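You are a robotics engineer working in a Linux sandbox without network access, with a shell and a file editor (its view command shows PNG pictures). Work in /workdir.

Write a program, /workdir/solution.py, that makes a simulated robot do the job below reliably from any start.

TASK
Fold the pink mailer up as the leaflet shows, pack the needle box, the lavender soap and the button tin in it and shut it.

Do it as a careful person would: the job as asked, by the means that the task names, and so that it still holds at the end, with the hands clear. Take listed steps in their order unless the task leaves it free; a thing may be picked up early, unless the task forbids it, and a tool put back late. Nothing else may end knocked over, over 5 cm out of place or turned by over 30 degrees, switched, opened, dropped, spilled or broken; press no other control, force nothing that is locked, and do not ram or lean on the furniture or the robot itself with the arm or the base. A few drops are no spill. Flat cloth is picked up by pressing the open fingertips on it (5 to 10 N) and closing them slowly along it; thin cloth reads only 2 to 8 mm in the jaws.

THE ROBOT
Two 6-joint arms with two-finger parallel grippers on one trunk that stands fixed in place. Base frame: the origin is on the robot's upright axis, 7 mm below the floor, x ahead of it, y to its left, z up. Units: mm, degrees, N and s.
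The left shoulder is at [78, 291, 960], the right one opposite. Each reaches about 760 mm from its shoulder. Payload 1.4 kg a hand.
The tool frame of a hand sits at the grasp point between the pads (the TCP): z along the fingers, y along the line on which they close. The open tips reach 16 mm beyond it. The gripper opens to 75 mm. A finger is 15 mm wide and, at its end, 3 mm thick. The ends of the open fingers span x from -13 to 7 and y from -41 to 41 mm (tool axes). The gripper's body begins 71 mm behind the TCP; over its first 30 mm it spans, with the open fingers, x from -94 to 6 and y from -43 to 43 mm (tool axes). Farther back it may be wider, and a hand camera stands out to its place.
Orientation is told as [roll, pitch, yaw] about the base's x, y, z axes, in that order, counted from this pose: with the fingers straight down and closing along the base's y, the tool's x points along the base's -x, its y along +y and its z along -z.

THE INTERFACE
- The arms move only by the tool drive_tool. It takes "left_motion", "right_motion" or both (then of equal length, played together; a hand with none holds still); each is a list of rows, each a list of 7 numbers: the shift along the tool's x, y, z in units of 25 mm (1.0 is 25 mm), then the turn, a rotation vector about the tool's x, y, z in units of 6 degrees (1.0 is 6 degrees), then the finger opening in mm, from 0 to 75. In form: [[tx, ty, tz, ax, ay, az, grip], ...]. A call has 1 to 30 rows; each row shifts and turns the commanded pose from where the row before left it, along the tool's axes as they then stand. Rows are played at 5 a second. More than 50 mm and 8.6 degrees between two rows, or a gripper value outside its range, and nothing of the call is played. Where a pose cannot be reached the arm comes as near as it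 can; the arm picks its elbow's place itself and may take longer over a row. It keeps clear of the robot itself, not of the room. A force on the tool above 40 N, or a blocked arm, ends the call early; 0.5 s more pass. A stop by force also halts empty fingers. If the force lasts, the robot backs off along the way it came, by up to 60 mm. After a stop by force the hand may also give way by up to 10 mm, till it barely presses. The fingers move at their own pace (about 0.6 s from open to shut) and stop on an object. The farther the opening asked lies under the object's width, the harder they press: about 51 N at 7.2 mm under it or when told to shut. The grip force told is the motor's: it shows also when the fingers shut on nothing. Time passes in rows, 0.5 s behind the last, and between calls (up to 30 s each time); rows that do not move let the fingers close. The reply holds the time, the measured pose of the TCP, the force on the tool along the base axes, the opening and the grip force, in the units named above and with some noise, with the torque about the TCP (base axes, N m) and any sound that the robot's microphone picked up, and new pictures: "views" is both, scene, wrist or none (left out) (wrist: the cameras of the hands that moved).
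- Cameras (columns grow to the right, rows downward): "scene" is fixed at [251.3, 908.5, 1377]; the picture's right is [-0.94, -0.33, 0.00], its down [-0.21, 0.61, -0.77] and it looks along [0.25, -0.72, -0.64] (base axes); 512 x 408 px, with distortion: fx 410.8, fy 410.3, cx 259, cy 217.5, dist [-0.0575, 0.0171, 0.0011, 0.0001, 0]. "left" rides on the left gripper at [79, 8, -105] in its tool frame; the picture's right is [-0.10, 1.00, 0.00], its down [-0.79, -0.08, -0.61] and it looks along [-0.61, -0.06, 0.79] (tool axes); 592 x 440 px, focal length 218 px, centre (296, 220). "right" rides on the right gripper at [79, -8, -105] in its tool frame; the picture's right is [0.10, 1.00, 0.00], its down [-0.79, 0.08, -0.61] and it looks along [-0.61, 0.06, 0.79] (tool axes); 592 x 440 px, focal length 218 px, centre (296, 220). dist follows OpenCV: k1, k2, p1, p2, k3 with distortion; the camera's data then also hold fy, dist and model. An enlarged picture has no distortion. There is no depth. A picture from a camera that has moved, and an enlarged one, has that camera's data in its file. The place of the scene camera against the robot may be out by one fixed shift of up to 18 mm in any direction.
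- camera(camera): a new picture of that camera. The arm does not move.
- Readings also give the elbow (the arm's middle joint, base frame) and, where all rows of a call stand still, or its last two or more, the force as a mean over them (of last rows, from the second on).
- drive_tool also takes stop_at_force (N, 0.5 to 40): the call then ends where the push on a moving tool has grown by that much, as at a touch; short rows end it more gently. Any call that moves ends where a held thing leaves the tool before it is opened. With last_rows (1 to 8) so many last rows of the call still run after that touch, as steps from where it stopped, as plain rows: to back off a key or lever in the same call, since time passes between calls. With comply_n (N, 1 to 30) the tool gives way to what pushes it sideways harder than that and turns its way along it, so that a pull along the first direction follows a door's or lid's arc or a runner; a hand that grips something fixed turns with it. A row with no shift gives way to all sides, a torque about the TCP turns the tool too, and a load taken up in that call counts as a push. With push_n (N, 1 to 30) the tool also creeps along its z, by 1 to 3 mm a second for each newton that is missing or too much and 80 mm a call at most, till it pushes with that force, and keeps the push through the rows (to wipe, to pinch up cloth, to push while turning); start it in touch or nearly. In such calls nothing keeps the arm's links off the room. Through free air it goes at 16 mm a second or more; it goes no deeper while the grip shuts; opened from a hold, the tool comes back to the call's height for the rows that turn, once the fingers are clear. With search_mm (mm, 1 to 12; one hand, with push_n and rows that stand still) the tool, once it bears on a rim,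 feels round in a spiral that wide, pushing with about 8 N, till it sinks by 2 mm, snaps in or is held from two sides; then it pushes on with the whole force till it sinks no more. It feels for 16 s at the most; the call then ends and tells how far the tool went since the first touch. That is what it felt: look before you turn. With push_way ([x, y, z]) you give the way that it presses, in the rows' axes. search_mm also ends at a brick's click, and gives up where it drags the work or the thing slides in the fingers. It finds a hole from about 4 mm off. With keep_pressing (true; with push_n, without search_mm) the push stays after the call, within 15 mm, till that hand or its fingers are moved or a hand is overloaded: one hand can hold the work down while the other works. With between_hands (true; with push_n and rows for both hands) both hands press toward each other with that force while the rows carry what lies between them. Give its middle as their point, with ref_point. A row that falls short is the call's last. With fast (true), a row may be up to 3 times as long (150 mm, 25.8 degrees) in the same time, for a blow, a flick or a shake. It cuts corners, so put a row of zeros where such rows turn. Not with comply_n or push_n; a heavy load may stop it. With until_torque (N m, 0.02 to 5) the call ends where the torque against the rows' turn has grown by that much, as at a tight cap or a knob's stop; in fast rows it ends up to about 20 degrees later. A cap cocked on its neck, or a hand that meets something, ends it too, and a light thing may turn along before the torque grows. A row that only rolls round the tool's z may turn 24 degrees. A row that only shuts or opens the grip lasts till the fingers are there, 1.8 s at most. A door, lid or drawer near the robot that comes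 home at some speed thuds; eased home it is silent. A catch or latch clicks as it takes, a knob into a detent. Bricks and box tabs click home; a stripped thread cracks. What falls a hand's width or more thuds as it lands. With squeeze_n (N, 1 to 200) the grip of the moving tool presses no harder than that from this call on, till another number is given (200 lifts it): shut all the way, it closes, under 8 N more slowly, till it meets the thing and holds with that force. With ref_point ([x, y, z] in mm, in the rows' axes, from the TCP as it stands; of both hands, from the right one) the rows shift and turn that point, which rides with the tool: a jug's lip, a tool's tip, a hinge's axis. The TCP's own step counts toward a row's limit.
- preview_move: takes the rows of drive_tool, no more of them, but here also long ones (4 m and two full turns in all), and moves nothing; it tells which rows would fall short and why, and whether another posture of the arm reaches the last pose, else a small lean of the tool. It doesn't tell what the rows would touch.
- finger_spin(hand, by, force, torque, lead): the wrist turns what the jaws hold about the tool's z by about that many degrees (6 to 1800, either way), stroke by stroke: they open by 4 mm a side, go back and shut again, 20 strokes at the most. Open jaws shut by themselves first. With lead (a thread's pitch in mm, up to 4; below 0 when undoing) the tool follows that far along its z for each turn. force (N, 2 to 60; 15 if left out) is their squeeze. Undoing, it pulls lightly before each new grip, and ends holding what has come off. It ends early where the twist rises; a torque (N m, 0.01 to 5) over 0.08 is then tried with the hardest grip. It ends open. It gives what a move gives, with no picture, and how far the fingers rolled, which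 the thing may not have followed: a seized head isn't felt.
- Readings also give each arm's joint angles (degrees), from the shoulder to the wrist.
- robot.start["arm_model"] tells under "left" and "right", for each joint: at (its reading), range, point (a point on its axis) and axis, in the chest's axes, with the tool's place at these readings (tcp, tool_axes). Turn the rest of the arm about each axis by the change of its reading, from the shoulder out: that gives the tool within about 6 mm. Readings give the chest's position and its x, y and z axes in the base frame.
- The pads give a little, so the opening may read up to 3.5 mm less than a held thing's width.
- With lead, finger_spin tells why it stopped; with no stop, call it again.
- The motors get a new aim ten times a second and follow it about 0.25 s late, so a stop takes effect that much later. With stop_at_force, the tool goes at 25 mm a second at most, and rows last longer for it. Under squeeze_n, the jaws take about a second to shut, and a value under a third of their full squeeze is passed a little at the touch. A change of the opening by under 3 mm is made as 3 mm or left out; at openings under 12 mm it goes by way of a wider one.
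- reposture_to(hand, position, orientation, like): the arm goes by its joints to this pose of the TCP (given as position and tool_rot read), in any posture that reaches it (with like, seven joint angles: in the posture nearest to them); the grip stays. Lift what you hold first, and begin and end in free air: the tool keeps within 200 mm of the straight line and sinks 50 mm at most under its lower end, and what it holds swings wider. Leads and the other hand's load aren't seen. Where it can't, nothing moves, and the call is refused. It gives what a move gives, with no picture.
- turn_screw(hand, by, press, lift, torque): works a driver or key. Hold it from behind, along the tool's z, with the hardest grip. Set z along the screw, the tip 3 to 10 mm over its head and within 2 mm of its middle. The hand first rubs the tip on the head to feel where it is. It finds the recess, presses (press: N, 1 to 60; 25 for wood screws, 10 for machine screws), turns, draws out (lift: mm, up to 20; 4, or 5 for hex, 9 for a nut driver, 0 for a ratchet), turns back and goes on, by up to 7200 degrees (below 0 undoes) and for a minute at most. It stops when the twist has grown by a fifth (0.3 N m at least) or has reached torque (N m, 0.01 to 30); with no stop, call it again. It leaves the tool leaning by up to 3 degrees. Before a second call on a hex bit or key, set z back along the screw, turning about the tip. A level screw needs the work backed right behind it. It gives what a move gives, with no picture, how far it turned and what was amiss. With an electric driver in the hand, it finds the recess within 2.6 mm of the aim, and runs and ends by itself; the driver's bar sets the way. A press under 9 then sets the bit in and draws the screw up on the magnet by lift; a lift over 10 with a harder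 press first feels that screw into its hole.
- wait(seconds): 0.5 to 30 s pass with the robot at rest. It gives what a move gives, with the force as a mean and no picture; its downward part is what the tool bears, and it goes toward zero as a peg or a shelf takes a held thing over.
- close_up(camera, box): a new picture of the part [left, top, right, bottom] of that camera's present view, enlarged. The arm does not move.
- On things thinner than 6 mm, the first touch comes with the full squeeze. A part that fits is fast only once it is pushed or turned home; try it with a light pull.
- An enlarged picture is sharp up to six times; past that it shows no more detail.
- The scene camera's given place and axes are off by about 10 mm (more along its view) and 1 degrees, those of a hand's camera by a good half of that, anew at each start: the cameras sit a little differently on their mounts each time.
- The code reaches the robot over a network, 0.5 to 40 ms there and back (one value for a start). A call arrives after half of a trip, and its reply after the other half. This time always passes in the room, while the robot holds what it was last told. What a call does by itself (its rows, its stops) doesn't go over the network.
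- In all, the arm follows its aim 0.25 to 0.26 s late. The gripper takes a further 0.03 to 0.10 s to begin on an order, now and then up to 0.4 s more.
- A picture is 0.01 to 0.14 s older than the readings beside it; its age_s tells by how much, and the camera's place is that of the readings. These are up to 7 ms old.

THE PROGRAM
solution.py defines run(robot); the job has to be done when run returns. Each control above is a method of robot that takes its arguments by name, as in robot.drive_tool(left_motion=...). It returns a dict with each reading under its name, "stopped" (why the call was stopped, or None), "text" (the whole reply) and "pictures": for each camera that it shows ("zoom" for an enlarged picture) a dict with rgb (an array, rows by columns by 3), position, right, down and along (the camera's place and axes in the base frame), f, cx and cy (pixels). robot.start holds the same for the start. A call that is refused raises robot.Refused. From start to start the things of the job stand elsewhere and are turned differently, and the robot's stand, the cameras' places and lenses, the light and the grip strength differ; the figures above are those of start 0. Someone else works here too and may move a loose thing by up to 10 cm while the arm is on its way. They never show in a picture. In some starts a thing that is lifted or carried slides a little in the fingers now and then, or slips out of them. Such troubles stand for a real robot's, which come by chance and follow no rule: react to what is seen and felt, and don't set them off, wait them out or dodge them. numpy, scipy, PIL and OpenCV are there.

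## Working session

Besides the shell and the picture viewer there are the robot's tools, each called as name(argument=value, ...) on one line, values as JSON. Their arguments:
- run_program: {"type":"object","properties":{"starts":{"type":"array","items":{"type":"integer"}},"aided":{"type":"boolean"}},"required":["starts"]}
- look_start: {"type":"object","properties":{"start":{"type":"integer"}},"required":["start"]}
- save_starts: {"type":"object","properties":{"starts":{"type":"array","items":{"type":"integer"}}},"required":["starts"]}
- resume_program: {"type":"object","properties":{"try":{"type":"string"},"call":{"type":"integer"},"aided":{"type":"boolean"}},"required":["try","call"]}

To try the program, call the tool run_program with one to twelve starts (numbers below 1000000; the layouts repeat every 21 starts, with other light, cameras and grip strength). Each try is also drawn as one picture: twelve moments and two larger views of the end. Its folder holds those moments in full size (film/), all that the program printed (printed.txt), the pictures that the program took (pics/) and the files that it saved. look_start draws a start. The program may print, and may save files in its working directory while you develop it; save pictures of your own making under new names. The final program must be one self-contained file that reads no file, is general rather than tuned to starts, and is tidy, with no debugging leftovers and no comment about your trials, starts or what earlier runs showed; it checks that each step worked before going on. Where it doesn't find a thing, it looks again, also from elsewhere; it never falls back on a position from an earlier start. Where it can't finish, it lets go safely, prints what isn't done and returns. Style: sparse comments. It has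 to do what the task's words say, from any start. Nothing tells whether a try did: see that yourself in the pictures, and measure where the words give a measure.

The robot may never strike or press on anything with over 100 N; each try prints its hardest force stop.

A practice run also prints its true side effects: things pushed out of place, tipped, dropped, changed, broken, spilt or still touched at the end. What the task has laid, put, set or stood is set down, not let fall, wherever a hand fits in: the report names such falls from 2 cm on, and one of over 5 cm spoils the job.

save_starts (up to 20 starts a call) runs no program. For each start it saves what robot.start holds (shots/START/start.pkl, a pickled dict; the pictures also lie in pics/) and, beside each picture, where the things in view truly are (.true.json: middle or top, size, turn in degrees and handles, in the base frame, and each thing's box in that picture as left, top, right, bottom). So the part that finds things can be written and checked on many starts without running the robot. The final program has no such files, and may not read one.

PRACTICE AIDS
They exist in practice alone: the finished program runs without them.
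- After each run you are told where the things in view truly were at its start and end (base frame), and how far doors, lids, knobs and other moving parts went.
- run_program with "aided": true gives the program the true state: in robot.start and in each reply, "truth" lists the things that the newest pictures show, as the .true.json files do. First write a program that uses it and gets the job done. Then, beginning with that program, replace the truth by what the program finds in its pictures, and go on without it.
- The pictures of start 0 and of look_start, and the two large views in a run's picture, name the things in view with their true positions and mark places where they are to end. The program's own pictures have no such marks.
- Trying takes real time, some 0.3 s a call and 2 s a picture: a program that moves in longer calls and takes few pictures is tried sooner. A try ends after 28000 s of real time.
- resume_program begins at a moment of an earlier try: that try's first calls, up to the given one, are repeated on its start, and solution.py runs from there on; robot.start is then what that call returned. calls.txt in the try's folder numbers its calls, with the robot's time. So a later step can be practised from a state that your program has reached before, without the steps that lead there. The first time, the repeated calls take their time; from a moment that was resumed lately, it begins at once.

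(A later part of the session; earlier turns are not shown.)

run_program(starts=[2,10,16], aided=true)

```text
start 2: the program crashed; ended at 153 s after 54 calls; force stops 0; side effects: none; picture: runs/082_start2/film.png
truly, at the start (base frame, mm): pink mailer middle [360.0, 378.0, 735.0], turned -66.0 degrees; needle box middle [606.0, 18.0, 750.0], turned -10.0 degrees; pink mailer inside top [364.0, 379.0, 737.0], turned -66.0 degrees; lavender soap middle [628.0, 111.0, 750.0], turned -19.0 degrees; button tin middle [583.0, -74.0, 750.0], turned -14.0 degrees; pink mailer front wall middle [276.0, 340.0, 735.0], turned to 0.0 degrees (shut 90.0, open 0.0); pink mailer back wall middle [445.0, 416.0, 735.0], turned to -0.0 degrees (shut 90.0, open 0.0); pink mailer right outer wall middle [416.0, 255.0, 735.0], turned to -0.0 degrees (shut 90.0, open 0.0); pink mailer left outer wall middle [304.0, 501.0, 735.0], turned to -0.0 degrees (shut 90.0, open 0.0); pink mailer right front ear middle [326.0, 231.0, 735.0], turned to -0.0 degrees (shut 90.0, open 0.0); pink mailer right back ear middle [493.0, 306.0, 735.0], turned to 0.0 degrees (shut 90.0, open 0.0); pink mailer left front ear middle [227.0, 450.0, 735.0], turned to -0.0 degrees (shut 90.0, open 0.0); pink mailer left back ear middle [394.0, 525.0, 735.0], turned to 0.0 degrees (shut 90.0, open 0.0); pink mailer right wall top middle [432.0, 219.0, 735.0], turned to 0.0 degrees (shut 90.0, open 0.0); pink mailer left wall top middle [288.0, 537.0, 735.0], turned to 0.0 degrees (shut 90.0, open 0.0); pink mailer lid middle [528.0, 454.0, 735.0], turned to -0.0 degrees (shut 90.0, open 0.0)
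truly, at the end (base frame, mm): pink mailer middle [360.0, 378.0, 735.0], turned -66.0 degrees; needle box middle [606.0, 18.0, 750.0], turned -10.0 degrees; pink mailer inside top [364.0, 379.0, 737.0], turned -66.0 degrees; lavender soap middle [628.0, 111.0, 750.0], turned -19.0 degrees; button tin middle [583.0, -74.0, 750.0], turned -14.0 degrees; pink mailer left outer wall middle [304.0, 501.0, 735.0], turned to -0.0 degrees (shut 90.0, open 0.0); pink mailer front wall middle [276.0, 340.0, 735.0], turned to 0.0 degrees (shut 90.0, open 0.0); pink mailer left front ear middle [227.0, 450.0, 735.0], turned to -0.0 degrees (shut 90.0, open 0.0); pink mailer back wall middle [445.0, 416.0, 735.0], turned to -0.0 degrees (shut 90.0, open 0.0); pink mailer left wall top middle [288.0, 537.0, 735.0], turned to 0.0 degrees (shut 90.0, open 0.0); pink mailer left back ear middle [394.0, 525.0, 735.0], turned to 0.0 degrees (shut 90.0, open 0.0); pink mailer left inner wall middle [272.0, 573.0, 735.0], turned to 0.0 degrees (shut 90.0, open 0.0); pink mailer right outer wall middle [416.0, 255.0, 735.0], turned to -0.0 degrees (shut 90.0, open 0.0); pink mailer right front ear middle [326.0, 231.0, 735.0], turned to -0.0 degrees (shut 90.0, open 0.0); pink mailer right back ear middle [493.0, 306.0, 735.0], turned to 0.0 degrees (shut 90.0, open 0.0); pink mailer lid middle [528.0, 454.0, 735.0], turned to -0.0 degrees (shut 90.0, open 0.0)
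truly, parts that move: pink mailer front wall turns from 90 (shut) to 0 (open) degrees: 0 at the start, 0 to 0 on the way, 0 at the end; pink mailer back wall turns from 90 (shut) to 0 (open) degrees: -0 at the start, -0 to -0 on the way, -0 at the end; pink mailer right outer wall turns from 90 (shut) to 0 (open) degrees: -0 at the start, -0 to -0 on the way, -0 at the end; pink mailer left outer wall turns from 90 (shut) to 0 (open) degrees: -0 at the start, -0 to -0 on the way, -0 at the end; pink mailer right front ear turns from 90 (shut) to 0 (open) degrees: -0 at the start, -0 to -0 on the way, -0 at the end; pink mailer right back ear turns from 90 (shut) to 0 (open) degrees: 0 at the start, 0 to 0 on the way, 0 at the end; pink mailer left front ear turns from 90 (shut) to 0 (open) degrees: -0 at the start, -0 to -0 on the way, -0 at the end; pink mailer left back ear turns from 90 (shut) to 0 (open) degrees: 0 at the start, 0 to 0 on the way, 0 at the end
   seen 0.86
   calibrate (np.float64(0.508988863822428), 0.9257679180887372)
Traceback (most recent call last):
  File "solution.py", line 1907, in run
    fresh(robot)
    ~~~~~^^^^^^^
  File "solution.py", line 1901, in fresh
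    H=set_up(Rig(Spy(robot)));H.note_survey();keep(H,'cal');return H
  File "solution.py", line 1796, in set_up
    job = Job(rig, blank, survey(rig, blank, things, 4))
                          ~~~~~~^^^^^^^^^^^^^^^^^^^^^^^
  File "solution.py", line 1139, in survey
    raise Trouble('not all three things are to be seen')
<run_path>.Trouble: not all three things are to be seen

start 10: the program crashed; ended at 157 s after 53 calls; force stops 0; side effects: none; picture: runs/082_start10/film.png
truly, at the start (base frame, mm): pink mailer middle [462.0, 71.0, 737.0], turned -97.0 degrees; needle box middle [512.0, -295.0, 752.0], turned -106.0 degrees; pink mailer inside top [465.0, 70.0, 739.0], turned -97.0 degrees; lavender soap middle [601.0, -326.0, 752.0], turned -115.0 degrees; button tin middle [422.0, -263.0, 752.0], turned -110.0 degrees; pink mailer right front ear middle [355.0, -37.0, 737.0], turned to -0.0 degrees (shut 90.0, open 0.0); pink mailer front wall middle [370.0, 83.0, 737.0], turned to 0.0 degrees (shut 90.0, open 0.0); pink mailer right inner wall middle [434.0, -142.0, 737.0], turned to 0.0 degrees (shut 90.0, open 0.0); pink mailer right wall top middle [439.0, -103.0, 737.0], turned to 0.0 degrees (shut 90.0, open 0.0); narrow cream board middle [512.0, -295.0, 740.0], turned -110.0 degrees; pink mailer right outer wall middle [444.0, -63.0, 737.0], turned to -0.0 degrees (shut 90.0, open 0.0); pink mailer left front ear middle [386.0, 202.0, 737.0], turned to -0.0 degrees (shut 90.0, open 0.0); pink mailer left outer wall middle [479.0, 204.0, 737.0], turned to -0.0 degrees (shut 90.0, open 0.0); pink mailer right back ear middle [537.0, -60.0, 737.0], turned to 0.0 degrees (shut 90.0, open 0.0); pink mailer back wall middle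 [554.0, 59.0, 737.0], turned to -0.0 degrees (shut 90.0, open 0.0); pink mailer left wall top middle [484.0, 244.0, 737.0], turned to 0.0 degrees (shut 90.0, open 0.0)
truly, at the end (base frame, mm): pink mailer middle [462.0, 71.0, 737.0], turned -97.0 degrees; needle box middle [512.0, -295.0, 752.0], turned -106.0 degrees; pink mailer inside top [465.0, 70.0, 739.0], turned -97.0 degrees; lavender soap middle [601.0, -326.0, 752.0], turned -115.0 degrees; button tin middle [422.0, -263.0, 752.0], turned -110.0 degrees; pink mailer left inner wall middle [489.0, 283.0, 737.0], turned to 0.0 degrees (shut 90.0, open 0.0); narrow cream board middle [512.0, -295.0, 740.0], turned -110.0 degrees; pink mailer left front ear middle [386.0, 202.0, 737.0], turned to -0.0 degrees (shut 90.0, open 0.0); pink mailer left wall top middle [484.0, 244.0, 737.0], turned to 0.0 degrees (shut 90.0, open 0.0); pink mailer left outer wall middle [479.0, 204.0, 737.0], turned to -0.0 degrees (shut 90.0, open 0.0); pink mailer right inner wall middle [434.0, -142.0, 737.0], turned to 0.0 degrees (shut 90.0, open 0.0); pink mailer right wall top middle [439.0, -103.0, 737.0], turned to 0.0 degrees (shut 90.0, open 0.0); pink mailer front wall middle [370.0, 83.0, 737.0], turned to 0.0 degrees (shut 90.0, open 0.0); pink mailer left back ear middle [568.0, 178.0, 737.0], turned to 0.0 degrees (shut 90.0, open 0.0)
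truly, parts that move: pink mailer right front ear turns from 90 (shut) to 0 (open) degrees: -0 at the start, -0 to -0 on the way, -0 at the end; pink mailer front wall turns from 90 (shut) to 0 (open) degrees: 0 at the start, 0 to 0 on the way, 0 at the end; pink mailer right inner wall turns from 90 (shut) to 0 (open) degrees: 0 at the start, 0 to 0 on the way, 0 at the end; pink mailer right wall top turns from 90 (shut) to 0 (open) degrees: 0 at the start, 0 to 0 on the way, 0 at the end; pink mailer right outer wall turns from 90 (shut) to 0 (open) degrees: -0 at the start, -0 to -0 on the way, -0 at the end; pink mailer left front ear turns from 90 (shut) to 0 (open) degrees: -0 at the start, -0 to -0 on the way, -0 at the end; pink mailer left outer wall turns from 90 (shut) to 0 (open) degrees: -0 at the start, -0 to -0 on the way, -0 at the end; pink mailer right back ear turns from 90 (shut) to 0 (open) degrees: 0 at the start, 0 to 0 on the way, 0 at the end
   seen 0.89
   calibrate (np.float64(0.5294499337901126), 0.8207008964955175)
Traceback (most recent call last):
  File "solution.py", line 1907, in run
    fresh(robot)
    ~~~~~^^^^^^^
  File "solution.py", line 1901, in fresh
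    H=set_up(Rig(Spy(robot)));H.note_survey();keep(H,'cal');return H
  File "solution.py", line 1796, in set_up
    job = Job(rig, blank, survey(rig, blank, things, 4))
                          ~~~~~~^^^^^^^^^^^^^^^^^^^^^^^
  File "solution.py", line 1139, in survey
    raise Trouble('not all three things are to be seen')
<run_path>.Trouble: not all three things are to be seen

start 16: the program crashed; ended at 142 s after 51 calls; force stops 0; side effects: none; picture: runs/082_start16/film.png
truly, at the start (base frame, mm): pink mailer middle [457.0, 249.0, 733.0], turned 156.0 degrees; needle box middle [520.0, -233.0, 747.0], turned 21.0 degrees; pink mailer inside top [455.0, 245.0, 734.0], turned 156.0 degrees; lavender soap middle [492.0, -142.0, 748.0], turned 12.0 degrees; button tin middle [547.0, -325.0, 748.0], turned 17.0 degrees; pink mailer back wall middle [419.0, 164.0, 733.0], turned to -0.0 degrees (shut 90.0, open 0.0); pink mailer right back ear middle [310.0, 215.0, 733.0], turned to 0.0 degrees (shut 90.0, open 0.0); pink mailer lid middle [381.0, 81.0, 733.0], turned to -0.0 degrees (shut 90.0, open 0.0); pink mailer right lid wing middle [277.0, 128.0, 733.0], turned to 0.0 degrees (shut 90.0, open 0.0); pink mailer right outer wall middle [334.0, 304.0, 733.0], turned to -0.0 degrees (shut 90.0, open 0.0); pink mailer tuck flap middle [346.0, 1.0, 733.0], turned to -0.0 degrees (shut 90.0, open 0.0); pink mailer left back ear middle [529.0, 116.0, 733.0], turned to 0.0 degrees (shut 90.0, open 0.0); pink mailer left lid wing middle [486.0, 34.0, 733.0], turned to 0.0 degrees (shut 90.0, open 0.0); pink mailer right wall top middle [297.0, 320.0, 733.0], turned to 0.0 degrees (shut 90.0, open 0.0); pink mailer right inner wall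 middle [262.0, 337.0, 733.0], turned to 0.0 degrees (shut 90.0, open 0.0); pink mailer front wall middle [495.0, 334.0, 733.0], turned to 0.0 degrees (shut 90.0, open 0.0)
truly, at the end (base frame, mm): pink mailer middle [457.0, 249.0, 733.0], turned 156.0 degrees; needle box middle [520.0, -233.0, 747.0], turned 21.0 degrees; pink mailer inside top [455.0, 245.0, 734.0], turned 156.0 degrees; lavender soap middle [492.0, -142.0, 748.0], turned 12.0 degrees; button tin middle [547.0, -325.0, 748.0], turned 17.0 degrees; pink mailer right front ear middle [385.0, 382.0, 733.0], turned to -0.0 degrees (shut 90.0, open 0.0); pink mailer right wall top middle [297.0, 320.0, 733.0], turned to 0.0 degrees (shut 90.0, open 0.0); pink mailer right inner wall middle [262.0, 337.0, 733.0], turned to 0.0 degrees (shut 90.0, open 0.0); pink mailer right outer wall middle [334.0, 304.0, 733.0], turned to -0.0 degrees (shut 90.0, open 0.0); pink mailer front wall middle [495.0, 334.0, 733.0], turned to 0.0 degrees (shut 90.0, open 0.0); pink mailer right back ear middle [310.0, 215.0, 733.0], turned to 0.0 degrees (shut 90.0, open 0.0); narrow cream board middle [520.0, -233.0, 735.0], turned 17.0 degrees; pink mailer back wall middle [419.0, 164.0, 733.0], turned to -0.0 degrees (shut 90.0, open 0.0); pink mailer right lid wing middle [277.0, 128.0, 733.0], turned to 0.0 degrees (shut 90.0, open 0.0); pink mailer left front ear middle [604.0, 283.0, 733.0], turned to -0.0 degrees (shut 90.0, open 0.0); pink mailer left outer wall middle [580.0, 194.0, 733.0], turned to -0.0 degrees (shut 90.0, open 0.0)
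truly, parts that move: pink mailer back wall turns from 90 (shut) to 0 (open) degrees: -0 at the start, -0 to -0 on the way, -0 at the end; pink mailer right back ear turns from 90 (shut) to 0 (open) degrees: 0 at the start, 0 to 0 on the way, 0 at the end; pink mailer lid turns from 90 (shut) to 0 (open) degrees: -0 at the start, -0 to -0 on the way, -0 at the end; pink mailer right lid wing turns from 90 (shut) to 0 (open) degrees: 0 at the start, 0 to 0 on the way, 0 at the end; pink mailer right outer wall turns from 90 (shut) to 0 (open) degrees: -0 at the start, -0 to -0 on the way, -0 at the end; pink mailer tuck flap turns from 90 (shut) to 0 (open) degrees: -0 at the start, -0 to -0 on the way, -0 at the end; pink mailer left back ear turns from 90 (shut) to 0 (open) degrees: 0 at the start, 0 to 0 on the way, 0 at the end; pink mailer left lid wing turns from 90 (shut) to 0 (open) degrees: 0 at the start, 0 to 0 on the way, 0 at the end
   seen 0.87
   calibrate (np.float64(0.6963114822408583), 0.9036393713813069)
Traceback (most recent call last):
  File "solution.py", line 1907, in run
    fresh(robot)
    ~~~~~^^^^^^^
  File "solution.py", line 1901, in fresh
    H=set_up(Rig(Spy(robot)));H.note_survey();keep(H,'cal');return H
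  File "solution.py", line 1796, in set_up
    job = Job(rig, blank, survey(rig, blank, things, 4))
                          ~~~~~~^^^^^^^^^^^^^^^^^^^^^^^
  File "solution.py", line 1139, in survey
    raise Trouble('not all three things are to be seen')
<run_path>.Trouble: not all three things are to be seen
```

```bash
cd /workdir && cat >> exp/off.py <<'EOF'
def pic_views(d,rig,cam):
    out=[]
    for f in sorted(glob.glob(f'{d}/pics/*_{cam}.png')):
        p=json.load(open(f[:-4]+'.json'));p['rgb']=cv2.imread(f)[...,::-1].copy();out.append(View(p,rig,getattr(rig,cam,None)));out[-1].name=os.path.basename(f)
    return out
EOF
cat > /tmp/t.py <<'EOF'
exec(open('/workdir/exp/off.py').read())
ims=[]
for s in(10,16,2):
    r=_R();r.start=pickle.load(open(f'/workdir/shots/{s}/start.pkl','rb'));rig=Rig(r);V=pic_views(f'/workdir/runs/082_start{s}',rig,'right');T=truth_of(s)
    for v in V[5:8]:
        im=v.rgb[...,::-1].copy()
        for x in things_to_pack():
            x.middle=vec(*T[x.name]['centre']);x.yaw=T[x.name]['yaw'];o=outline_of(x,v,60)
            if o is not None:
                e=(v.project(x.middle+x.corners@x.axes.T)@COMPASS).max(0)-o;print(s,x.name[:4],((e[:12]+e[12:])/2).round(1),locate(x,[v],60))
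            cv2.polylines(im,[cv2.convexHull(v.project(x.middle+x.corners@x.axes.T).round().astype(np.int32))],True,(0,0,255),1)
        ims.append(im[:300])
grid(ims,3,scale=.8)
EOF
python3 /tmp/t.py
```

```text
10 need [1.4 1.9 2.2 2.3 1.9 2.  2.1 2.3 3.1 3.7 3.8 3.7] False
10 lave [2.3 2.8 3.2 3.4 2.9 2.6 2.9 2.3 3.  3.7 4.2 3.9] False
10 butt [2.7 2.  1.4 0.9 0.8 1.6 2.4 2.6 2.5 3.2 3.  3. ] False
10 need [-0.2  0.3  0.7  1.   1.1  0.4 -0.2  0.3  1.2  2.1  2.5  3.1] True
10 lave [1.7 1.2 2.  2.6 2.7 2.6 1.3 0.8 2.  3.3 4.1 4.5] False
10 butt [ 0.8  0.5  0.8  0.8  0.2  0.1  0.6  0.2 -0.   0.1 -0.2 -0.1] True
10 need [2.7 1.2 1.7 1.8 1.8 1.5 1.6 1.5 1.5 2.7 2.9 2.9] False
10 lave [3.2 2.5 1.9 2.9 2.7 2.3 2.2 1.9 1.7 2.3 2.8 3.1] False
10 butt [2.  1.8 1.4 1.  0.4 0.5 1.2 1.4 1.6 2.2 2.4 2. ] False
16 need [ 1.3  0.3 -0.8 -0.4  3.8  3.8  4.1  3.1  1.8  0.4  2.4  2. ] True
16 butt [1.5 2.1 2.3 2.2 2.2 1.4 1.4 1.  1.6 1.7 1.3 1.2] True
16 need [ 0.3  0.   1.3  1.6  0.8 -0.1 -1.  -1.4  4.   3.3  2.5  1.5] True
16 lave [ 0.6 -1.1  0.8  2.6  1.8  1.   0.  -1.7 -1.5  3.7  3.   1.8] True
16 need [-0.  -0.9 -1.  -0.6  2.3  2.2  2.   1.   0.   0.2  0.2 -0.2] True
16 lave [ 1.3  1.2  1.   0.4  1.9  2.5  2.8  2.   1.  -0.1  0.7  0.8] True
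16 butt [ 0.  -0.8 -0.8 -0.6 -0.3 -0.1  0.4  0.3  0.4  0.2  0.2 -0.2] True
2 need [1.7 1.8 1.6 1.9 2.2 2.3 2.2 1.5 2.  2.2 2.  1.4] False
2 lave [1.7 1.7 1.4 1.7 2.3 2.5 2.5 1.9 3.7 5.  4.1 2.7] False
2 butt [2.2 1.9 1.3 0.5 0.5 1.1 1.5 1.3 1.5 1.6 1.7 1.8] False
2 need [1.6 1.6 1.5 1.3 1.5 1.9 2.  1.4 1.4 1.8 1.7 1.5] False
2 lave [1.5 4.1 4.4 3.1 1.5 2.  2.3 1.6 2.  2.6 2.6 2.2] False
2 butt [2.  1.6 1.8 1.6 1.9 1.8 2.  1.3 0.6 1.4 1.5 1.5] False
2 need [3.  2.9 2.5 2.  1.5 1.8 1.9 1.6 1.1 1.1 1.  2.7] False
2 lave [3.9 3.8 3.3 2.4 0.8 0.8 1.4 2.  2.8 3.4 3.3 2. ] False
2 butt [1.5 1.7 1.9 2.2 2.2 2.  1.6 1.4 0.8 0.4 0.  0.6] True
```

View /workdir/v/a.png

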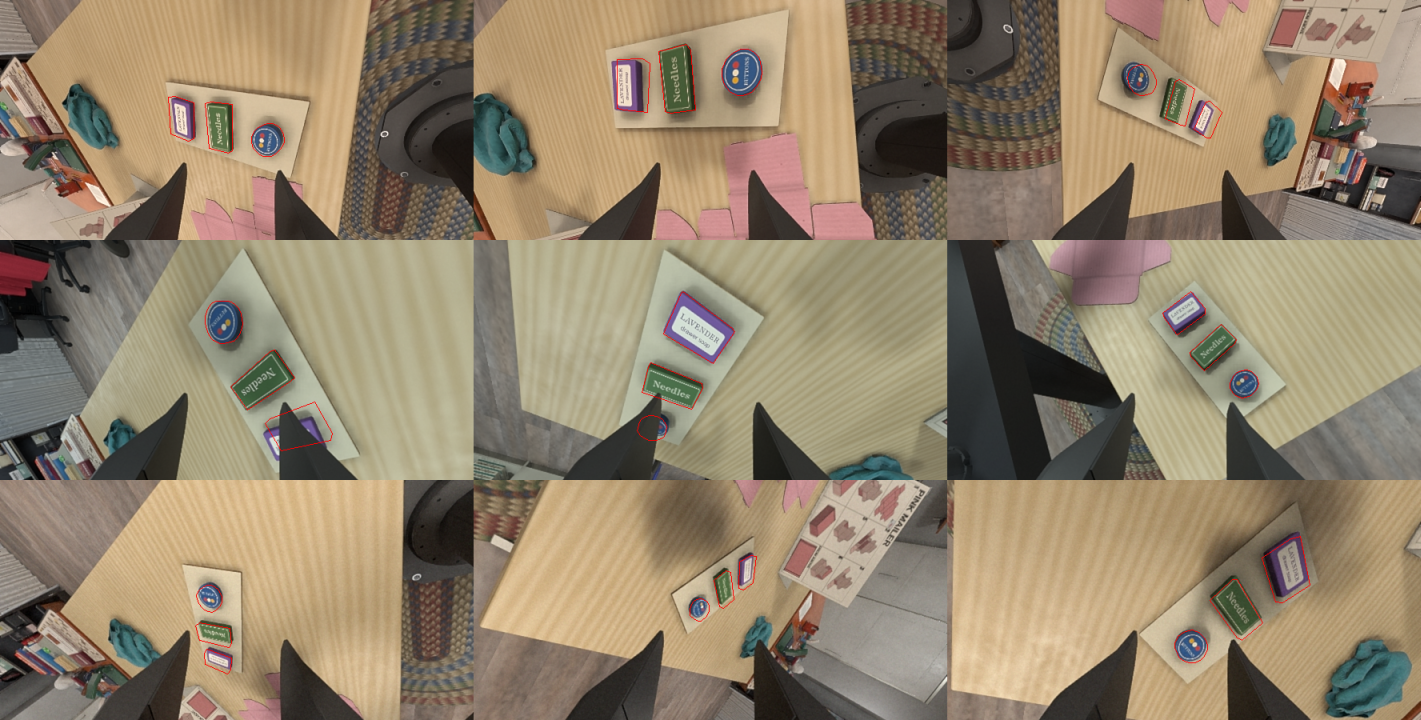

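```bash
cd /workdir && python3 - <<'EOF'
exec(open('exp/ed.py').read())
sub('src/42_table.py',"(pixels @ COMPASS).max(0) + 0.3","(pixels @ COMPASS).max(0) + 1.6")
sub('src/42_table.py',"        return values, np.std(errors(values)) * np.linalg.norm(values[:3] - view.eye) / view.f[0]\n","        return values, np.std(errors(values)) < 1 + view.f[0] / np.linalg.norm(values[:3] - view.eye)\n")
sub('src/42_table.py',"fit([each], 0)[1] < 2.2]","fit([each], 0)[1]]")
EOF
./build.sh exp/e42.py; cat > /tmp/t.py <<'EOF'
exec(open('/workdir/exp/tv.py').read().split("if __name__")[0])
ims=[]
for s in(10,16,2):
    r=_R();r.start=pickle.load(open(f'/workdir/shots/{s}/start.pkl','rb'));rig=Rig(r);d=f'/workdir/runs/082_start{s}';T=truth_of(s)
    [View(r.start['pictures'][a.side],rig,a) for a in rig.arms]
    for a in rig.arms: a.q=PARKED[a.side]
    L,R,S=(pic_views(d,rig,c) for c in('left','right','scene'));V=S[-1:]+L[1:5]+R[1:5];m=find_blank(V,742)[0];calibrate(rig,V,m);[v.place() for v in R]
    th=things_to_pack();t=Table(V+R[5:8],m,th);o=vec(*T['pink mailer']['centre']);tw=wrap(m.yaw-T['pink mailer']['yaw']);print(s,m.centre-o,round(tw,1))
    for x in th:
        c=m.centre+turn(Z*tw)@(T[x.name]['centre']-o);c0=x.middle;out=[]
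        for vs in([R[5]],[R[6]],[R[7]],R[5:8]):
            x.middle=c0;out.append(f"{x.middle-c} {(x.yaw-tw-T[x.name]['yaw']+90)%180-90:.0f}" if locate(x,vs,40) else '-')
        print('  ',x.name[:4],c0-c,*out)
    ims.append(table_pic(t,m))
grid(ims,3)
EOF
python3 /tmp/t.py
```

```text
10 [12.6  1.6  1.1] 0.1
   need [-1.1 -0.7  0.6] [-0.6  0.8  0.1] -2 [-0.9 -0.3  0.2] 1 [-5.4 -3.6  0.3] 1 [-1.1 -0.5 -0.5] 1
   lave [-6.1 14.2  0.6] [1.7 1.4 0.2] -5 [ 1.6 -1.3  0. ] 1 [-2.8 -3.3  0.3] -1 [ 0.3 -1.7 -0.6] -1
   butt [ 1.  -0.6  0.6] [1.8 1.1 0.4] 80 [-0.9 -2.2  0.8] 5 [-3.2 -3.8  0.4] -85 [-1.1 -2.1  0.7] -25
16 [-3.9 -0.5  0.7] -1.3
   need [ 3.  -7.1  1.6] [ 2.  -5.2  1. ] 1 [ 8.1 -6.   0.9] 1 [ -1.9 -12.7   1.2] -0 [ 3.  -5.9  0. ] -0
   lave [4.9 9.2 0.6] - [ 8.6 -8.4 -0.2] 1 [ -1.2 -11.7   0.2] 2 [ 5.7 -8.5 -0.1] 3
   butt [ 6.2 -6.5  0.6] [ 2.3 -3.   0.2] -16 - [ -0.9 -10.2   0.8] -46 [ 2.2 -3.4 -0.2] -16
2 [0.7 3.2 0.9] 1.2
   need [-14.   -0.3   0.6] [-9.9 -5.   0.2] 1 [-13.5  -9.3   0.3] 2 [-9.7 -4.3  0.1] -1 [-10.3  -4.9  -1. ] -2
   lave [-26.1  -9.8   0.6] - - - -
   butt [-8.9 -3.9  0.6] [-8.  -3.5  0.4] 13 [-11.7  -6.    0.4] 28 [-8.4 -3.2  0.4] 13 [-8.2 -3.6 -0.3] -47
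```

View /workdir/v/a.png

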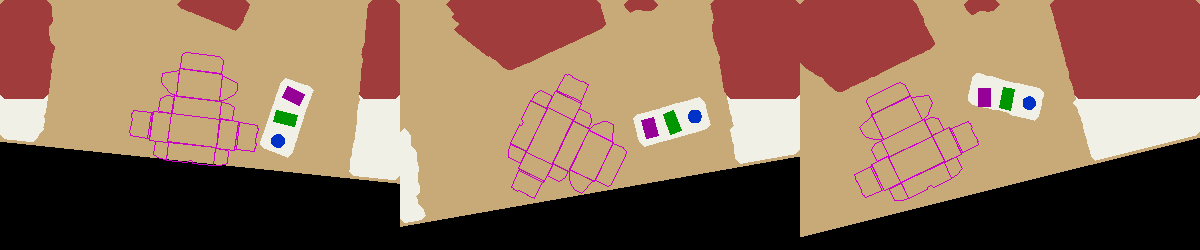

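```bash
cd /workdir && python3 - <<'EOF'
exec(open('exp/ed.py').read())
sub('src/50_survey.py',"views[2 * count + 1:], 40)","views[2 * count + 1:], 60)")
sub('src/30_model.py',"        self.middle, self.yaw = None, 0.0\n","        self.middle, self.yaw, self.packed = None, 0.0, False\n")
sub('src/42_table.py',"            if thing.middle is not None:\n","            if not thing.packed:\n")
sub('src/70_job.py',"        self.table.things = [other for other in self.table.things if other is not thing]\n","        thing.packed = True\n")
sub('src/70_job.py','''        self.look({'lid': 90, 'tuck': 90})
''','''        self.look({'lid': 91, 'tuck': 89})

    def rolled(self, side):
        return self.mailer['outer', side] > 80 and self.mailer['top', side] + self.mailer['inner', side] > 165

    def to_do(self):
        """The steps that the mailer's present state calls for, the most urgent first."""
        mailer = self.mailer
        if not (self.rolled(1) or self.rolled(-1)):
            if mailer['back'] < 25 and mailer['back'] + mailer['lid'] < 9:
                yield self.start_lid,
            if mailer['front'] < 11:
                yield self.start_front,
            if mailer['front'] < (74 if mailer['back'] < 25 else 62):
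                yield self.fold_front,
            if mailer['back'] < 64:
                yield self.raise_back if mailer['back'] < 25 else self.fold_back,
        for side, wall in itertools.product((1, -1), ('front', 'back')):
            if mailer[wall + ' ear', side] < 60:
                yield self.fold_ear, wall, side
        for side in 1, -1:
            if sum(mailer[crease] for crease in side_panels(side)[:3]) < 15:
                yield self.start_side, side
        for side in 1, -1:
            if not self.rolled(side):
                yield self.raise_side if mailer['outer', side] < 28 else self.roll_side, side
        for thing in self.table.things:
            if not thing.packed:
                yield self.pack, thing
        if mailer['tuck'] < 42:
            yield self.fold_tuck,
        for side in 1, -1:
            if mailer['wing', side] < 80:
                yield self.start_wing if mailer['wing', side] < 35 else self.fold_wing, side
        if mailer['lid'] < 89:
            yield self.raise_lid if mailer['lid'] < -8 else self.tuck_in if mailer['lid'] < 72 else self.press_lid,

    def recover(self):
        """Ease both hands off whatever they touch."""
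        self.holder = None
        for arm in self.rig.arms:
            with contextlib.suppress(Trouble):
                tip, axes = arm.pose
                self.rig.move(arm, dict(at=tip, push=0 * Z, spot=0 * Z, grip=min(arm.width + 14, 75), rows=4),
                              dict(at=tip + 10 * Z - 45 * axes[:, 2], step=10))

    def work(self):
        attempts = collections.Counter()
        while task := next(self.to_do(), None):
            attempts[task] += 1
            if attempts[task] > 3:
                raise Trouble(f'{task[0].__name__} keeps failing')
            print('>>', task[0].__name__, *[getattr(x, 'name', x) for x in task[1:]], end=' ')  # DEBUG
            try:
                task[0](*task[1:])
            except Trouble as trouble:
                print('TROUBLE', trouble)  # DEBUG
                self.recover()
                self.look({})
''')
sub('exp/dbg.py',"t.things=[x for x in th if x.name in t.things];","t.things=th;")
sub('exp/dbg.py',"dict(middle=x.middle,yaw=x.yaw)","dict(middle=x.middle,yaw=x.yaw,packed=x.packed)")
sub('src/60_work.py',"self.mailer.pose.round())  # DEBUG","end=' ')  # DEBUG")
sub('src/60_work.py',"        print('   plan', round","        print('plan', round")
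sub('src/50_survey.py',"print('   calibrate', calibrate(rig, views, blank))","print('   calibrate %.2f %.2f' % calibrate(rig, views, blank))")
EOF
cat >> exp/dbg.py <<'EOF'
import sys,traceback
def logged(f):
    """Print to log.txt; only the last lines go to the reply."""
    def run(robot):
        with open('log.txt','w',1) as o,contextlib.redirect_stdout(o):
            try: f(robot);print('DONE')
            except Trouble as e: print('GAVE UP',e)
            except Exception: traceback.print_exc(file=o)
        print(''.join(open('log.txt').readlines()[-2:]))
    return run
EOF
cat > exp/e42.py <<'EOF'
@logged
def run(robot):
    Hands.quiet=0
    H=fresh(robot);Hands.quiet=1;H.work()
EOF
./build.sh exp/e42.py; cat > /tmp/t.py <<'EOF'
exec(open('/workdir/exp/sim.py').read())
os.makedirs('/tmp/dry',exist_ok=True);os.chdir('/tmp/dry')
s=int(sys.argv[1]);d=f'/workdir/runs/081_start{s}';rig=Rig(Spy(Fake()));more=load_state(rig,d+'/cal.state');adopt(rig);V=load_views(rig,d+'/views.pkl');m=Mailer(more['m']);th=things_to_pack();t=Table(V,m,th);T=truth_of(s)
for x in th: x.middle=vec(*T[x.name]['centre'])+more['bias'];x.yaw=T[x.name]['yaw']
H=Job(rig,m,t);rig.robot.T=T;t.views=V;H.note_survey();H=thaw(rig,load_state(rig,'42.state'))
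for v in T.values(): v['n']=999
DRY=False;H.see(V[:2],{});DRY=True
H.shift(H.best_pose(lid_prying,crosswise(m),HARD))
H.work()
EOF
timeout 550 python3 /tmp/t.py 14
```

```text
   bias [-18.2   6.7   0. ] 0.7 [312.8 332.7 745. ] y-71.3  things [-4.5 -2.4  0. ] -1 [-4.7 -3.6  0. ] -1 [-4.3 -1.2  0. ] -1
== state 42 call 42
== 42 [331, 326, 745] y-72 
   best pose [395 230 -20] 21 1
   shift [376. 253. -31.] 4 left
   shift [395. 230. -20.] 4 left
>> start_lid plan 21 left >> start_front plan 2 left >> fold_front plan 5 right >> raise_back plan 7 left >> fold_back    best pose [ 380  215 -125] 11 1
   shift [ 417.  394. -108.] 6 left
   shift [ 380.  215. -125.] 1 left
plan 11 right >> fold_ear front 1    best pose [350 260 -40] 36 26
   shift [ 284.  440. -108.] 2 left
   shift [304. 386. -88.] 60 None
TROUBLE the hands do not reach
>> fold_ear front 1    best pose [350 260 -40] 36 26
   shift [304. 386. -88.] 60 None
TROUBLE the hands do not reach
>> fold_ear front 1    best pose [350 260 -40] 36 26
   shift [304. 386. -88.] 60 None
TROUBLE the hands do not reachTraceback (most recent call last):
  File "/tmp/t.py", line 9, in <module>
    H.work()
    ~~~~~~^^
  File "<string>", line 1832, in work
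Trouble: fold_ear keeps failing
```

```bash
cd /workdir && cat > exp/feas.py <<'EOF'
exec(open('/workdir/exp/sim.py').read())
import multiprocessing
class Done(Exception): pass
def bare_table(z):
    t=Table.__new__(Table);t.height=z-1.4;t.things=[];t.low=t.tall=np.full((250,400),500.);t.offset=150;t.inward=X;return t
def job_at(pose,folds={},z=742):
    return Job(Rig(Spy(Fake())),Mailer([pose[0],pose[1],z,pose[2],0]+[0]*len(CREASES)).folded(folds),bare_table(z))
def recipe_of(H,step,*a):
    def p(r,*_): raise Done(r)
    H.prepare=p
    try: getattr(H,step)(*a)
    except Done as d: del H.prepare;return d.args[0]
_G={}
def _one(p):
    H=_G['H'];pl=H.plan(*_G['r'](H.mailer.moved(*p)));return '.' if not pl.path else ('0123456789' if pl.arm.side=='left' else 'abcdefghij')[int(pl.cost//10)]
def fmap(step,folds,*a,xs=(340,380,420),ys=(0,80,160,240,320),ws=range(-15,-151,-15),r=None):
    H=_G['H']=job_at((400,0,-90),folds);_G['r']=r or recipe_of(H,step,*a);print(step,a,'yaw',list(ws),'x',xs)
    with multiprocessing.get_context('fork').Pool(2) as P:
        for y in ys: print(f'{y:4}','|'.join(''.join(P.map(_one,[(x,y,w) for w in ws],1)) for x in xs),flush=True)
WALLS={'front':80,'back':74,'lid':-37}
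TRAY={'front':89,'back':89,'lid':-38,**{(k,s):90 for s in(-1,1) for k in('front ear','back ear','outer','top','inner')}}
EOF
cat > /tmp/t2.py <<'EOF'
exec(open('/workdir/exp/feas.py').read())
for pose in((380,240,-80),(350,300,-70)):
  for w in('front','back'):
    H=job_at(pose,WALLS);r=recipe_of(H,'fold_ear',w,1)(H.mailer);print(pose,w);why(H,*r)
    if pose[0]==380: options(H,r[0][0][1:9:2],H.rig.right,2)
EOF
python3 /tmp/t2.py
```

```text
(380, 240, -80) front
   0 left [0, 0, 1, 1, 1, 1, 2, 2, 2, 2, 2, 4, 4, 4] [0, 0, 0, 0, 0, 0, 0, 0, 0, 0, 0, 0, 0, 0]
   0 right [0, 0, 0, 0, 2, 7, 9, 10, 11, 12, 14, 15, 17, 18] [0, 0, 0, 0, 0, 1, 1, 1, 1, 1, 1, 1, 1, 1]
   holds left [1, 1, 1, 1]
   holds right [12, 18, 10, 99]
xxxxxxxxxxxxxxxxxx000000###xxxxxxxxxxxxxxxxxxx##00000038xxxxxxxxxxxxxxxx
xxxxxxxxxxxxxxx00000000xxxxxxxxxxxxxxxxxxxxxxxxxx0000028#xxxxxxxxxxxxxxx
xxxxxxxxx####8000xxxxxxxxxxxxxxxxxxxxxxxxxxxxxxxxxxxxxxxxxxxxxxxxxxxxxxx
xxxxxxxxxx####500xxxxxxxxxxxxxxxxxxxxxxxxxxxxxxxxxxxxxxxxxxxxxxxxxxxxxxx
(380, 240, -80) back
   0 left [0, 1, 1, 1, 2, 99, 99, 99, 99, 99, 99, 99, 99, 99] [0, 0, 0, 0, 0, 0, 0, 0, 0, 0, 0, 0, 0, 0]
   0 right [0, 0, 1, 1, 1, 1, 2, 99, 99, 99, 99, 99, 99, 99] [0, 0, 0, 0, 0, 0, 0, 99, 99, 99, 99, 0, 0, 0]
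   holds left [1, 1, 1, 1]
   holds right [12, 18, 10, 99]
xxxxxxxxx###0000xxxxxxxxxxxxxxxxxxxxxxxxxxxxxxxxxxxxxxxxxxxxxxxxxxxxxxxx
xxxxxxxxxx##00000xxxxxxxxxxxxxxxxxxxxxxxxxxxxxxxxxxxxxxxxxxxxxxxxxxxxxxx
xxxxxxxxx###0000xxxxxxxxxxxxxxxxxxxxxxxxxxxxxxxxxxxxxxxxxxxxxxxxxxxxxxxx
xxxxxxxxxxxxxxxxxxxxxxxxxxxxxxxxxxxxxxxxxxxxxxxxxxxxxxxxxxxxxxxxxxxxxxxx
(350, 300, -70) front
   0 left [0, 0, 1, 1, 1, 1, 1, 2, 2, 2, 2, 3, 4, 4] [0, 0, 0, 0, 0, 0, 0, 0, 0, 0, 0, 0, 0, 0]
   0 right [0, 0, 0, 99, 99, 99, 99, 99, 99, 99, 99, 99, 99, 99] [0, 0, 0, 99, 3, 2, 1, 1, 5, 5, 2, 2, 2, 2]
   holds left [1, 1, 1, 1]
   holds right [67, 99, 46, 99]
(350, 300, -70) back
   0 left [0, 1, 1, 1, 1, 99, 99, 99, 99, 99, 99, 99, 99, 99] [0, 0, 0, 0, 0, 0, 0, 0, 0, 0, 0, 0, 0, 0]
   0 right [0, 1, 1, 1, 2, 2, 2, 99, 99, 99, 99, 99, 99, 99] [0, 0, 0, 0, 0, 0, 0, 99, 99, 99, 99, 0, 0, 0]
   holds left [1, 1, 1, 1]
   holds right [67, 99, 46, 99]
```

```bash
cd /workdir && python3 - <<'EOF'
exec(open('exp/ed.py').read())
between('src/60_work.py',"    def stopover","    def shift",'''    def stopover(self, goal):
        """The pose to make for next on a free way to another."""
        start, steps = self.mailer.pose, apart(POSES[:3, :3, :3], POSES[1, 1, 1])
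        tight = np.maximum(self.table.lack(self.mailer, np.array([start, goal])), 3).max()
        if self.table.lack(self.mailer, np.linspace(start, goal, 30)).max() <= tight:
            return goal
        toll = 10 * np.maximum(self.table.lack(self.mailer, POSES), 0)
        rest = apart(POSES, goal) ** 2 / 10
        for _ in range(90):
            rest = np.minimum(rest, ndimage.grey_erosion(rest, structure=-steps, mode='nearest') + toll)
        lengths = (apart(POSES, start) + rest).ravel()
        likely = np.argsort(lengths)[:800]
        stops = POSES.reshape(-1, 3)[likely]
        lack = np.maximum(self.table.lack(self.mailer, np.linspace(start, stops, 16)).max(0) - tight, 0)
        return stops[np.argmin(40 * lack + lengths[likely] + 0.5 * rest.ravel()[likely])]

''')
between('src/60_work.py',"        poses = np.stack(np.meshgrid","        odds[self.table",'''        odds = np.linalg.norm((POSES - usual) / [35, 90, 14], axis=-1)
        poses, odds = POSES[odds < 4.5], odds[odds < 4.5]
''')
sub('src/60_work.py',"EASY, HARD = 28, 60  # costs of plans\n","EASY, HARD = 28, 60  # costs of plans\nPOSES = np.stack(np.meshgrid(range(320, 501, 15), range(-160, 381, 15), range(-220, 31, 5), indexing='ij'), -1)\n")
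sub('src/60_work.py',"            goal = vec(*goal[:2], start[2] + wrap(goal[2] - start[2]))\n","")
sub('src/40_vision.py',"for yaw in range(-180, 180, 3):","for yaw in range(-270, 90, 3):")
sub('src/70_job.py','''                yield self.start_side, side
        for side in 1, -1:
''','''                yield self.start_side, side
''')
sub('src/70_job.py','''            points[-5]['rows'] = 12
''','''            for point in points[6:]:
                normal = point['shape'].on(ear, 0, 0)[1][:, 2]
                point.update(options=pinching(normal, (-36, -18, 0, 18, 36)), grip=max(point.get('grip', 0), 12))
            points[-5]['rows'] = 12
''')
EOF
./build.sh exp/e42.py; cat > /tmp/t2.py <<'EOF'
exec(open('/workdir/exp/feas.py').read())
fmap('fold_ear',{**WALLS,('front ear',1):76},'back',1,ys=(160,240,300),ws=range(-45,-121,-15))
fmap('start_side',{**TRAY,('outer',-1):0,('top',-1):0,('inner',-1):0,('front ear',-1):78,('back ear',-1):78},-1,ys=(0,100,200),ws=range(-45,-121,-15))
EOF
time OMP_NUM_THREADS=1 python3 /tmp/t2.py
```

```text
fold_ear ('back', 1) yaw [-45, -60, -75, -90, -105, -120] x (340, 380, 420)
 160 ......|......|......
 240 ......|......|......
 300 ......|......|......
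start_side (-1,) yaw [-45, -60, -75, -90, -105, -120] x (340, 380, 420)
   0 ..2000|.40001|510001
 100 ..2001|.40011|511111
 200 ..2111|.41112|.41122
real	0m15.823s
user	0m25.514s
sys	0m0.163s
```

```bash
cd /workdir && cat > /tmp/t2.py <<'EOF'
exec(open('/workdir/exp/feas.py').read())
for pose in((380,20,-80),(380,160,-80),(380,240,-80)):
    H=job_at(pose,{**WALLS,('front ear',1):76});r=recipe_of(H,'fold_ear','back',1)(H.mailer);print(pose);why(H,*r)
    c,p=H.planner.stroke(H.rig.right,r[0][0])
    if p and pose[1]!=160: plan_of(H,p[1:10:2])
EOF
python3 /tmp/t2.py
```

```text
(380, 20, -80)
   0 left [99, 99, 99, 99, 99, 99, 99, 99, 99, 99, 99, 99, 99, 99] [99, 99, 99, 99, 99, 0, 0, 0, 0, 0, 0, 0, 0, 0]
   0 right [0, 1, 1, 1, 1, 2, 2, 2, 3, 3, 3, 3, 3, 3] [0, 0, 0, 0, 0, 0, 0, 0, 0, 0, 0, 0, 0, 0]
   holds left [1, 1, 1, 1]
   holds right [2, 2, 2, 3]
      [133.   69.   43.7] z [-0.7  0.2 -0.6] x [ 0.6 -0.2 -0.8] [ 12.  41. 101.  19.  47. -59.] -1
      [124.4  35.6  47.1] z [-0.5  0.4 -0.8] x [ 0.6 -0.5 -0.6] [ 20.  28. 119.   2.  27. -32.] -1
      [100.3  22.1  48. ] z [-0.1  0.5 -0.9] x [ 0.1 -0.9 -0.5] [ 34.  27. 116.   7.  -7.  14.] -1
      [73.4 28.5 47.6] z [ 0.3  0.4 -0.9] x [-0.5 -0.7 -0.5] [ 42.  39.  93.  36. -28.  63.] 12
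      [63.5 38.5 46.9] z [ 0.4  0.2 -0.9] x [-0.7 -0.5 -0.5] [ 43.  51.  72.  59. -30.  88.] 12
(380, 160, -80)
   0 left [1, 30, 30, 31, 31, 99, 99, 99, 99, 99, 99, 99, 99, 99] [1, 1, 1, 0, 0, 0, 0, 0, 0, 0, 0, 0, 0, 0]
   0 right [0, 0, 1, 1, 1, 2, 2, 2, 99, 99, 99, 99, 99, 99] [0, 0, 0, 0, 0, 0, 0, 0, 99, 99, 0, 0, 0, 0]
   holds left [1, 1, 1, 1]
   holds right [5, 7, 4, 12]
(380, 240, -80)
   0 left [0, 1, 1, 1, 2, 99, 99, 99, 99, 99, 99, 99, 99, 99] [0, 0, 0, 0, 0, 0, 0, 0, 0, 0, 0, 0, 0, 0]
   0 right [0, 0, 1, 1, 1, 2, 2, 99, 99, 99, 99, 99, 99, 99] [0, 0, 0, 0, 0, 0, 0, 99, 99, 99, 99, 0, 0, 0]
   holds left [1, 1, 1, 1]
   holds right [12, 18, 10, 99]
```

```bash
cd /workdir && cat > /tmp/t2.py <<'EOF'
exec(open('/workdir/exp/feas.py').read())
def make(wall,side,fork):
    ear, v = (wall + ' ear', side), 1 if wall == 'back' else -1
    def recipe(mailer):
        folds = [(angle, 86) for angle in angles(max(mailer[ear], 18), 146, 25)] + [(146, 86), (120, 88), (92, 93)]
        shapes = [mailer.folded(dict(zip((ear, wall), fold))) for fold in folds]
        points = leading(shapes, (ear, (side * 133, v * 102), (side * 0.6, v)), 28, 32, steady=6, ease=50, first=mailer)
        return [points], pins(mailer, [(-side * u, w) for u,w in ((40,0),(65,0),(15,0),(130,0),(70,-30),(70,30),(160,0))], 20)
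    return recipe
fmap('b+',{**WALLS,('front ear',1):76},ys=(120,180,240),xs=(340,380,420,460),ws=range(30,-211,-15),r=make('back',1,0))
EOF
time OMP_NUM_THREADS=1 python3 /tmp/t2.py
```

```text
b+ () yaw [30, 15, 0, -15, -30, -45, -60, -75, -90, -105, -120, -135, -150, -165, -180, -195, -210] x (340, 380, 420, 460)
 120 ......bbb........|33....b.f........|35...............|.................
 180 .................|24...............|25...............|.................
 240 .................|2................|3................|.................
real	0m46.672s
user	1m25.047s
sys	0m0.158s
```

```bash
cd /workdir && cp bak/081/src/70_job.py /tmp/old_job.py && python3 - <<'EOF'
exec(open('exp/ed.py').read())
between('src/70_job.py',"            for point in points[6:]:","            points[-5]['rows']","")
EOF
./build.sh exp/e42.py; cat > exp/lays.py <<'EOF'
exec(open('/workdir/exp/feas.py').read())
def layout(n):
    f=Fake();f.start=pickle.load(open(f'/workdir/shots/{n}/start.pkl','rb'));rig=Rig(Spy(f));T=truth_of(n);P=f.start['pictures']
    V=[View(P['scene'],rig)]+[View(P[a.side],rig,a) for a in rig.arms];t=T['pink mailer'];m=Mailer([*t['centre'],(t['yaw']-90)%360-270,0]+[0]*16);th=things_to_pack();tb=Table(V,m,th)
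    k=next(x for x in th if x.name in T);i=th.index(k);by=T[k.name]['yaw']-(4,-5,0)[i];c=vec(*T[k.name]['centre'])-heading(by+90)*(0,95,-95)[i]
    for x,o,w in zip(th,(0,95,-95),(4,-5,0)): x.middle=c+heading(by+90)*o;x.yaw=by+w
    g=table_grid(c[2],4);tb.low=box_distance(g,c,vec(65,145,9),turn(Z*by));tb.tall=4*ndimage.distance_transform_edt(~((tb.tall<=0)&(g[...,0]>650)&(g[...,0]+g[...,1]*.6>620)&(g[...,1]<560)&(tb.low>80)))
    for a in rig.arms: a.aim=a.command=chain(a.side,PARKED[a.side])[:2];a.q=PARKED[a.side]
    adopt(rig);return Job(rig,m,tb)
EOF
cat > /tmp/t2.py <<'EOF'
exec(open('/workdir/exp/lays.py').read())
import io
def one(n):
    o=io.StringIO()
    with contextlib.redirect_stdout(o):
        H=layout(n);H.mailer=H.mailer.folded({**WALLS,('front ear',1):76});p=H.best_pose(recipe_of(H,'fold_ear','back',1),SQUARE,60)
    im=table_pic(H.table,H.mailer if p is None else H.mailer.moved(*p));cv2.putText(im,f'{n} {o.getvalue()[12:-1]}',(5,240),0,.6,(0,255,255),2);return im
with multiprocessing.get_context('fork').Pool(2) as P: grid(P.map(one,range(20),1),4,scale=.9)
EOF
time OMP_NUM_THREADS=1 python3 /tmp/t2.py
```

```text
real	0m37.152s
user	1m2.916s
sys	0m2.478s
```

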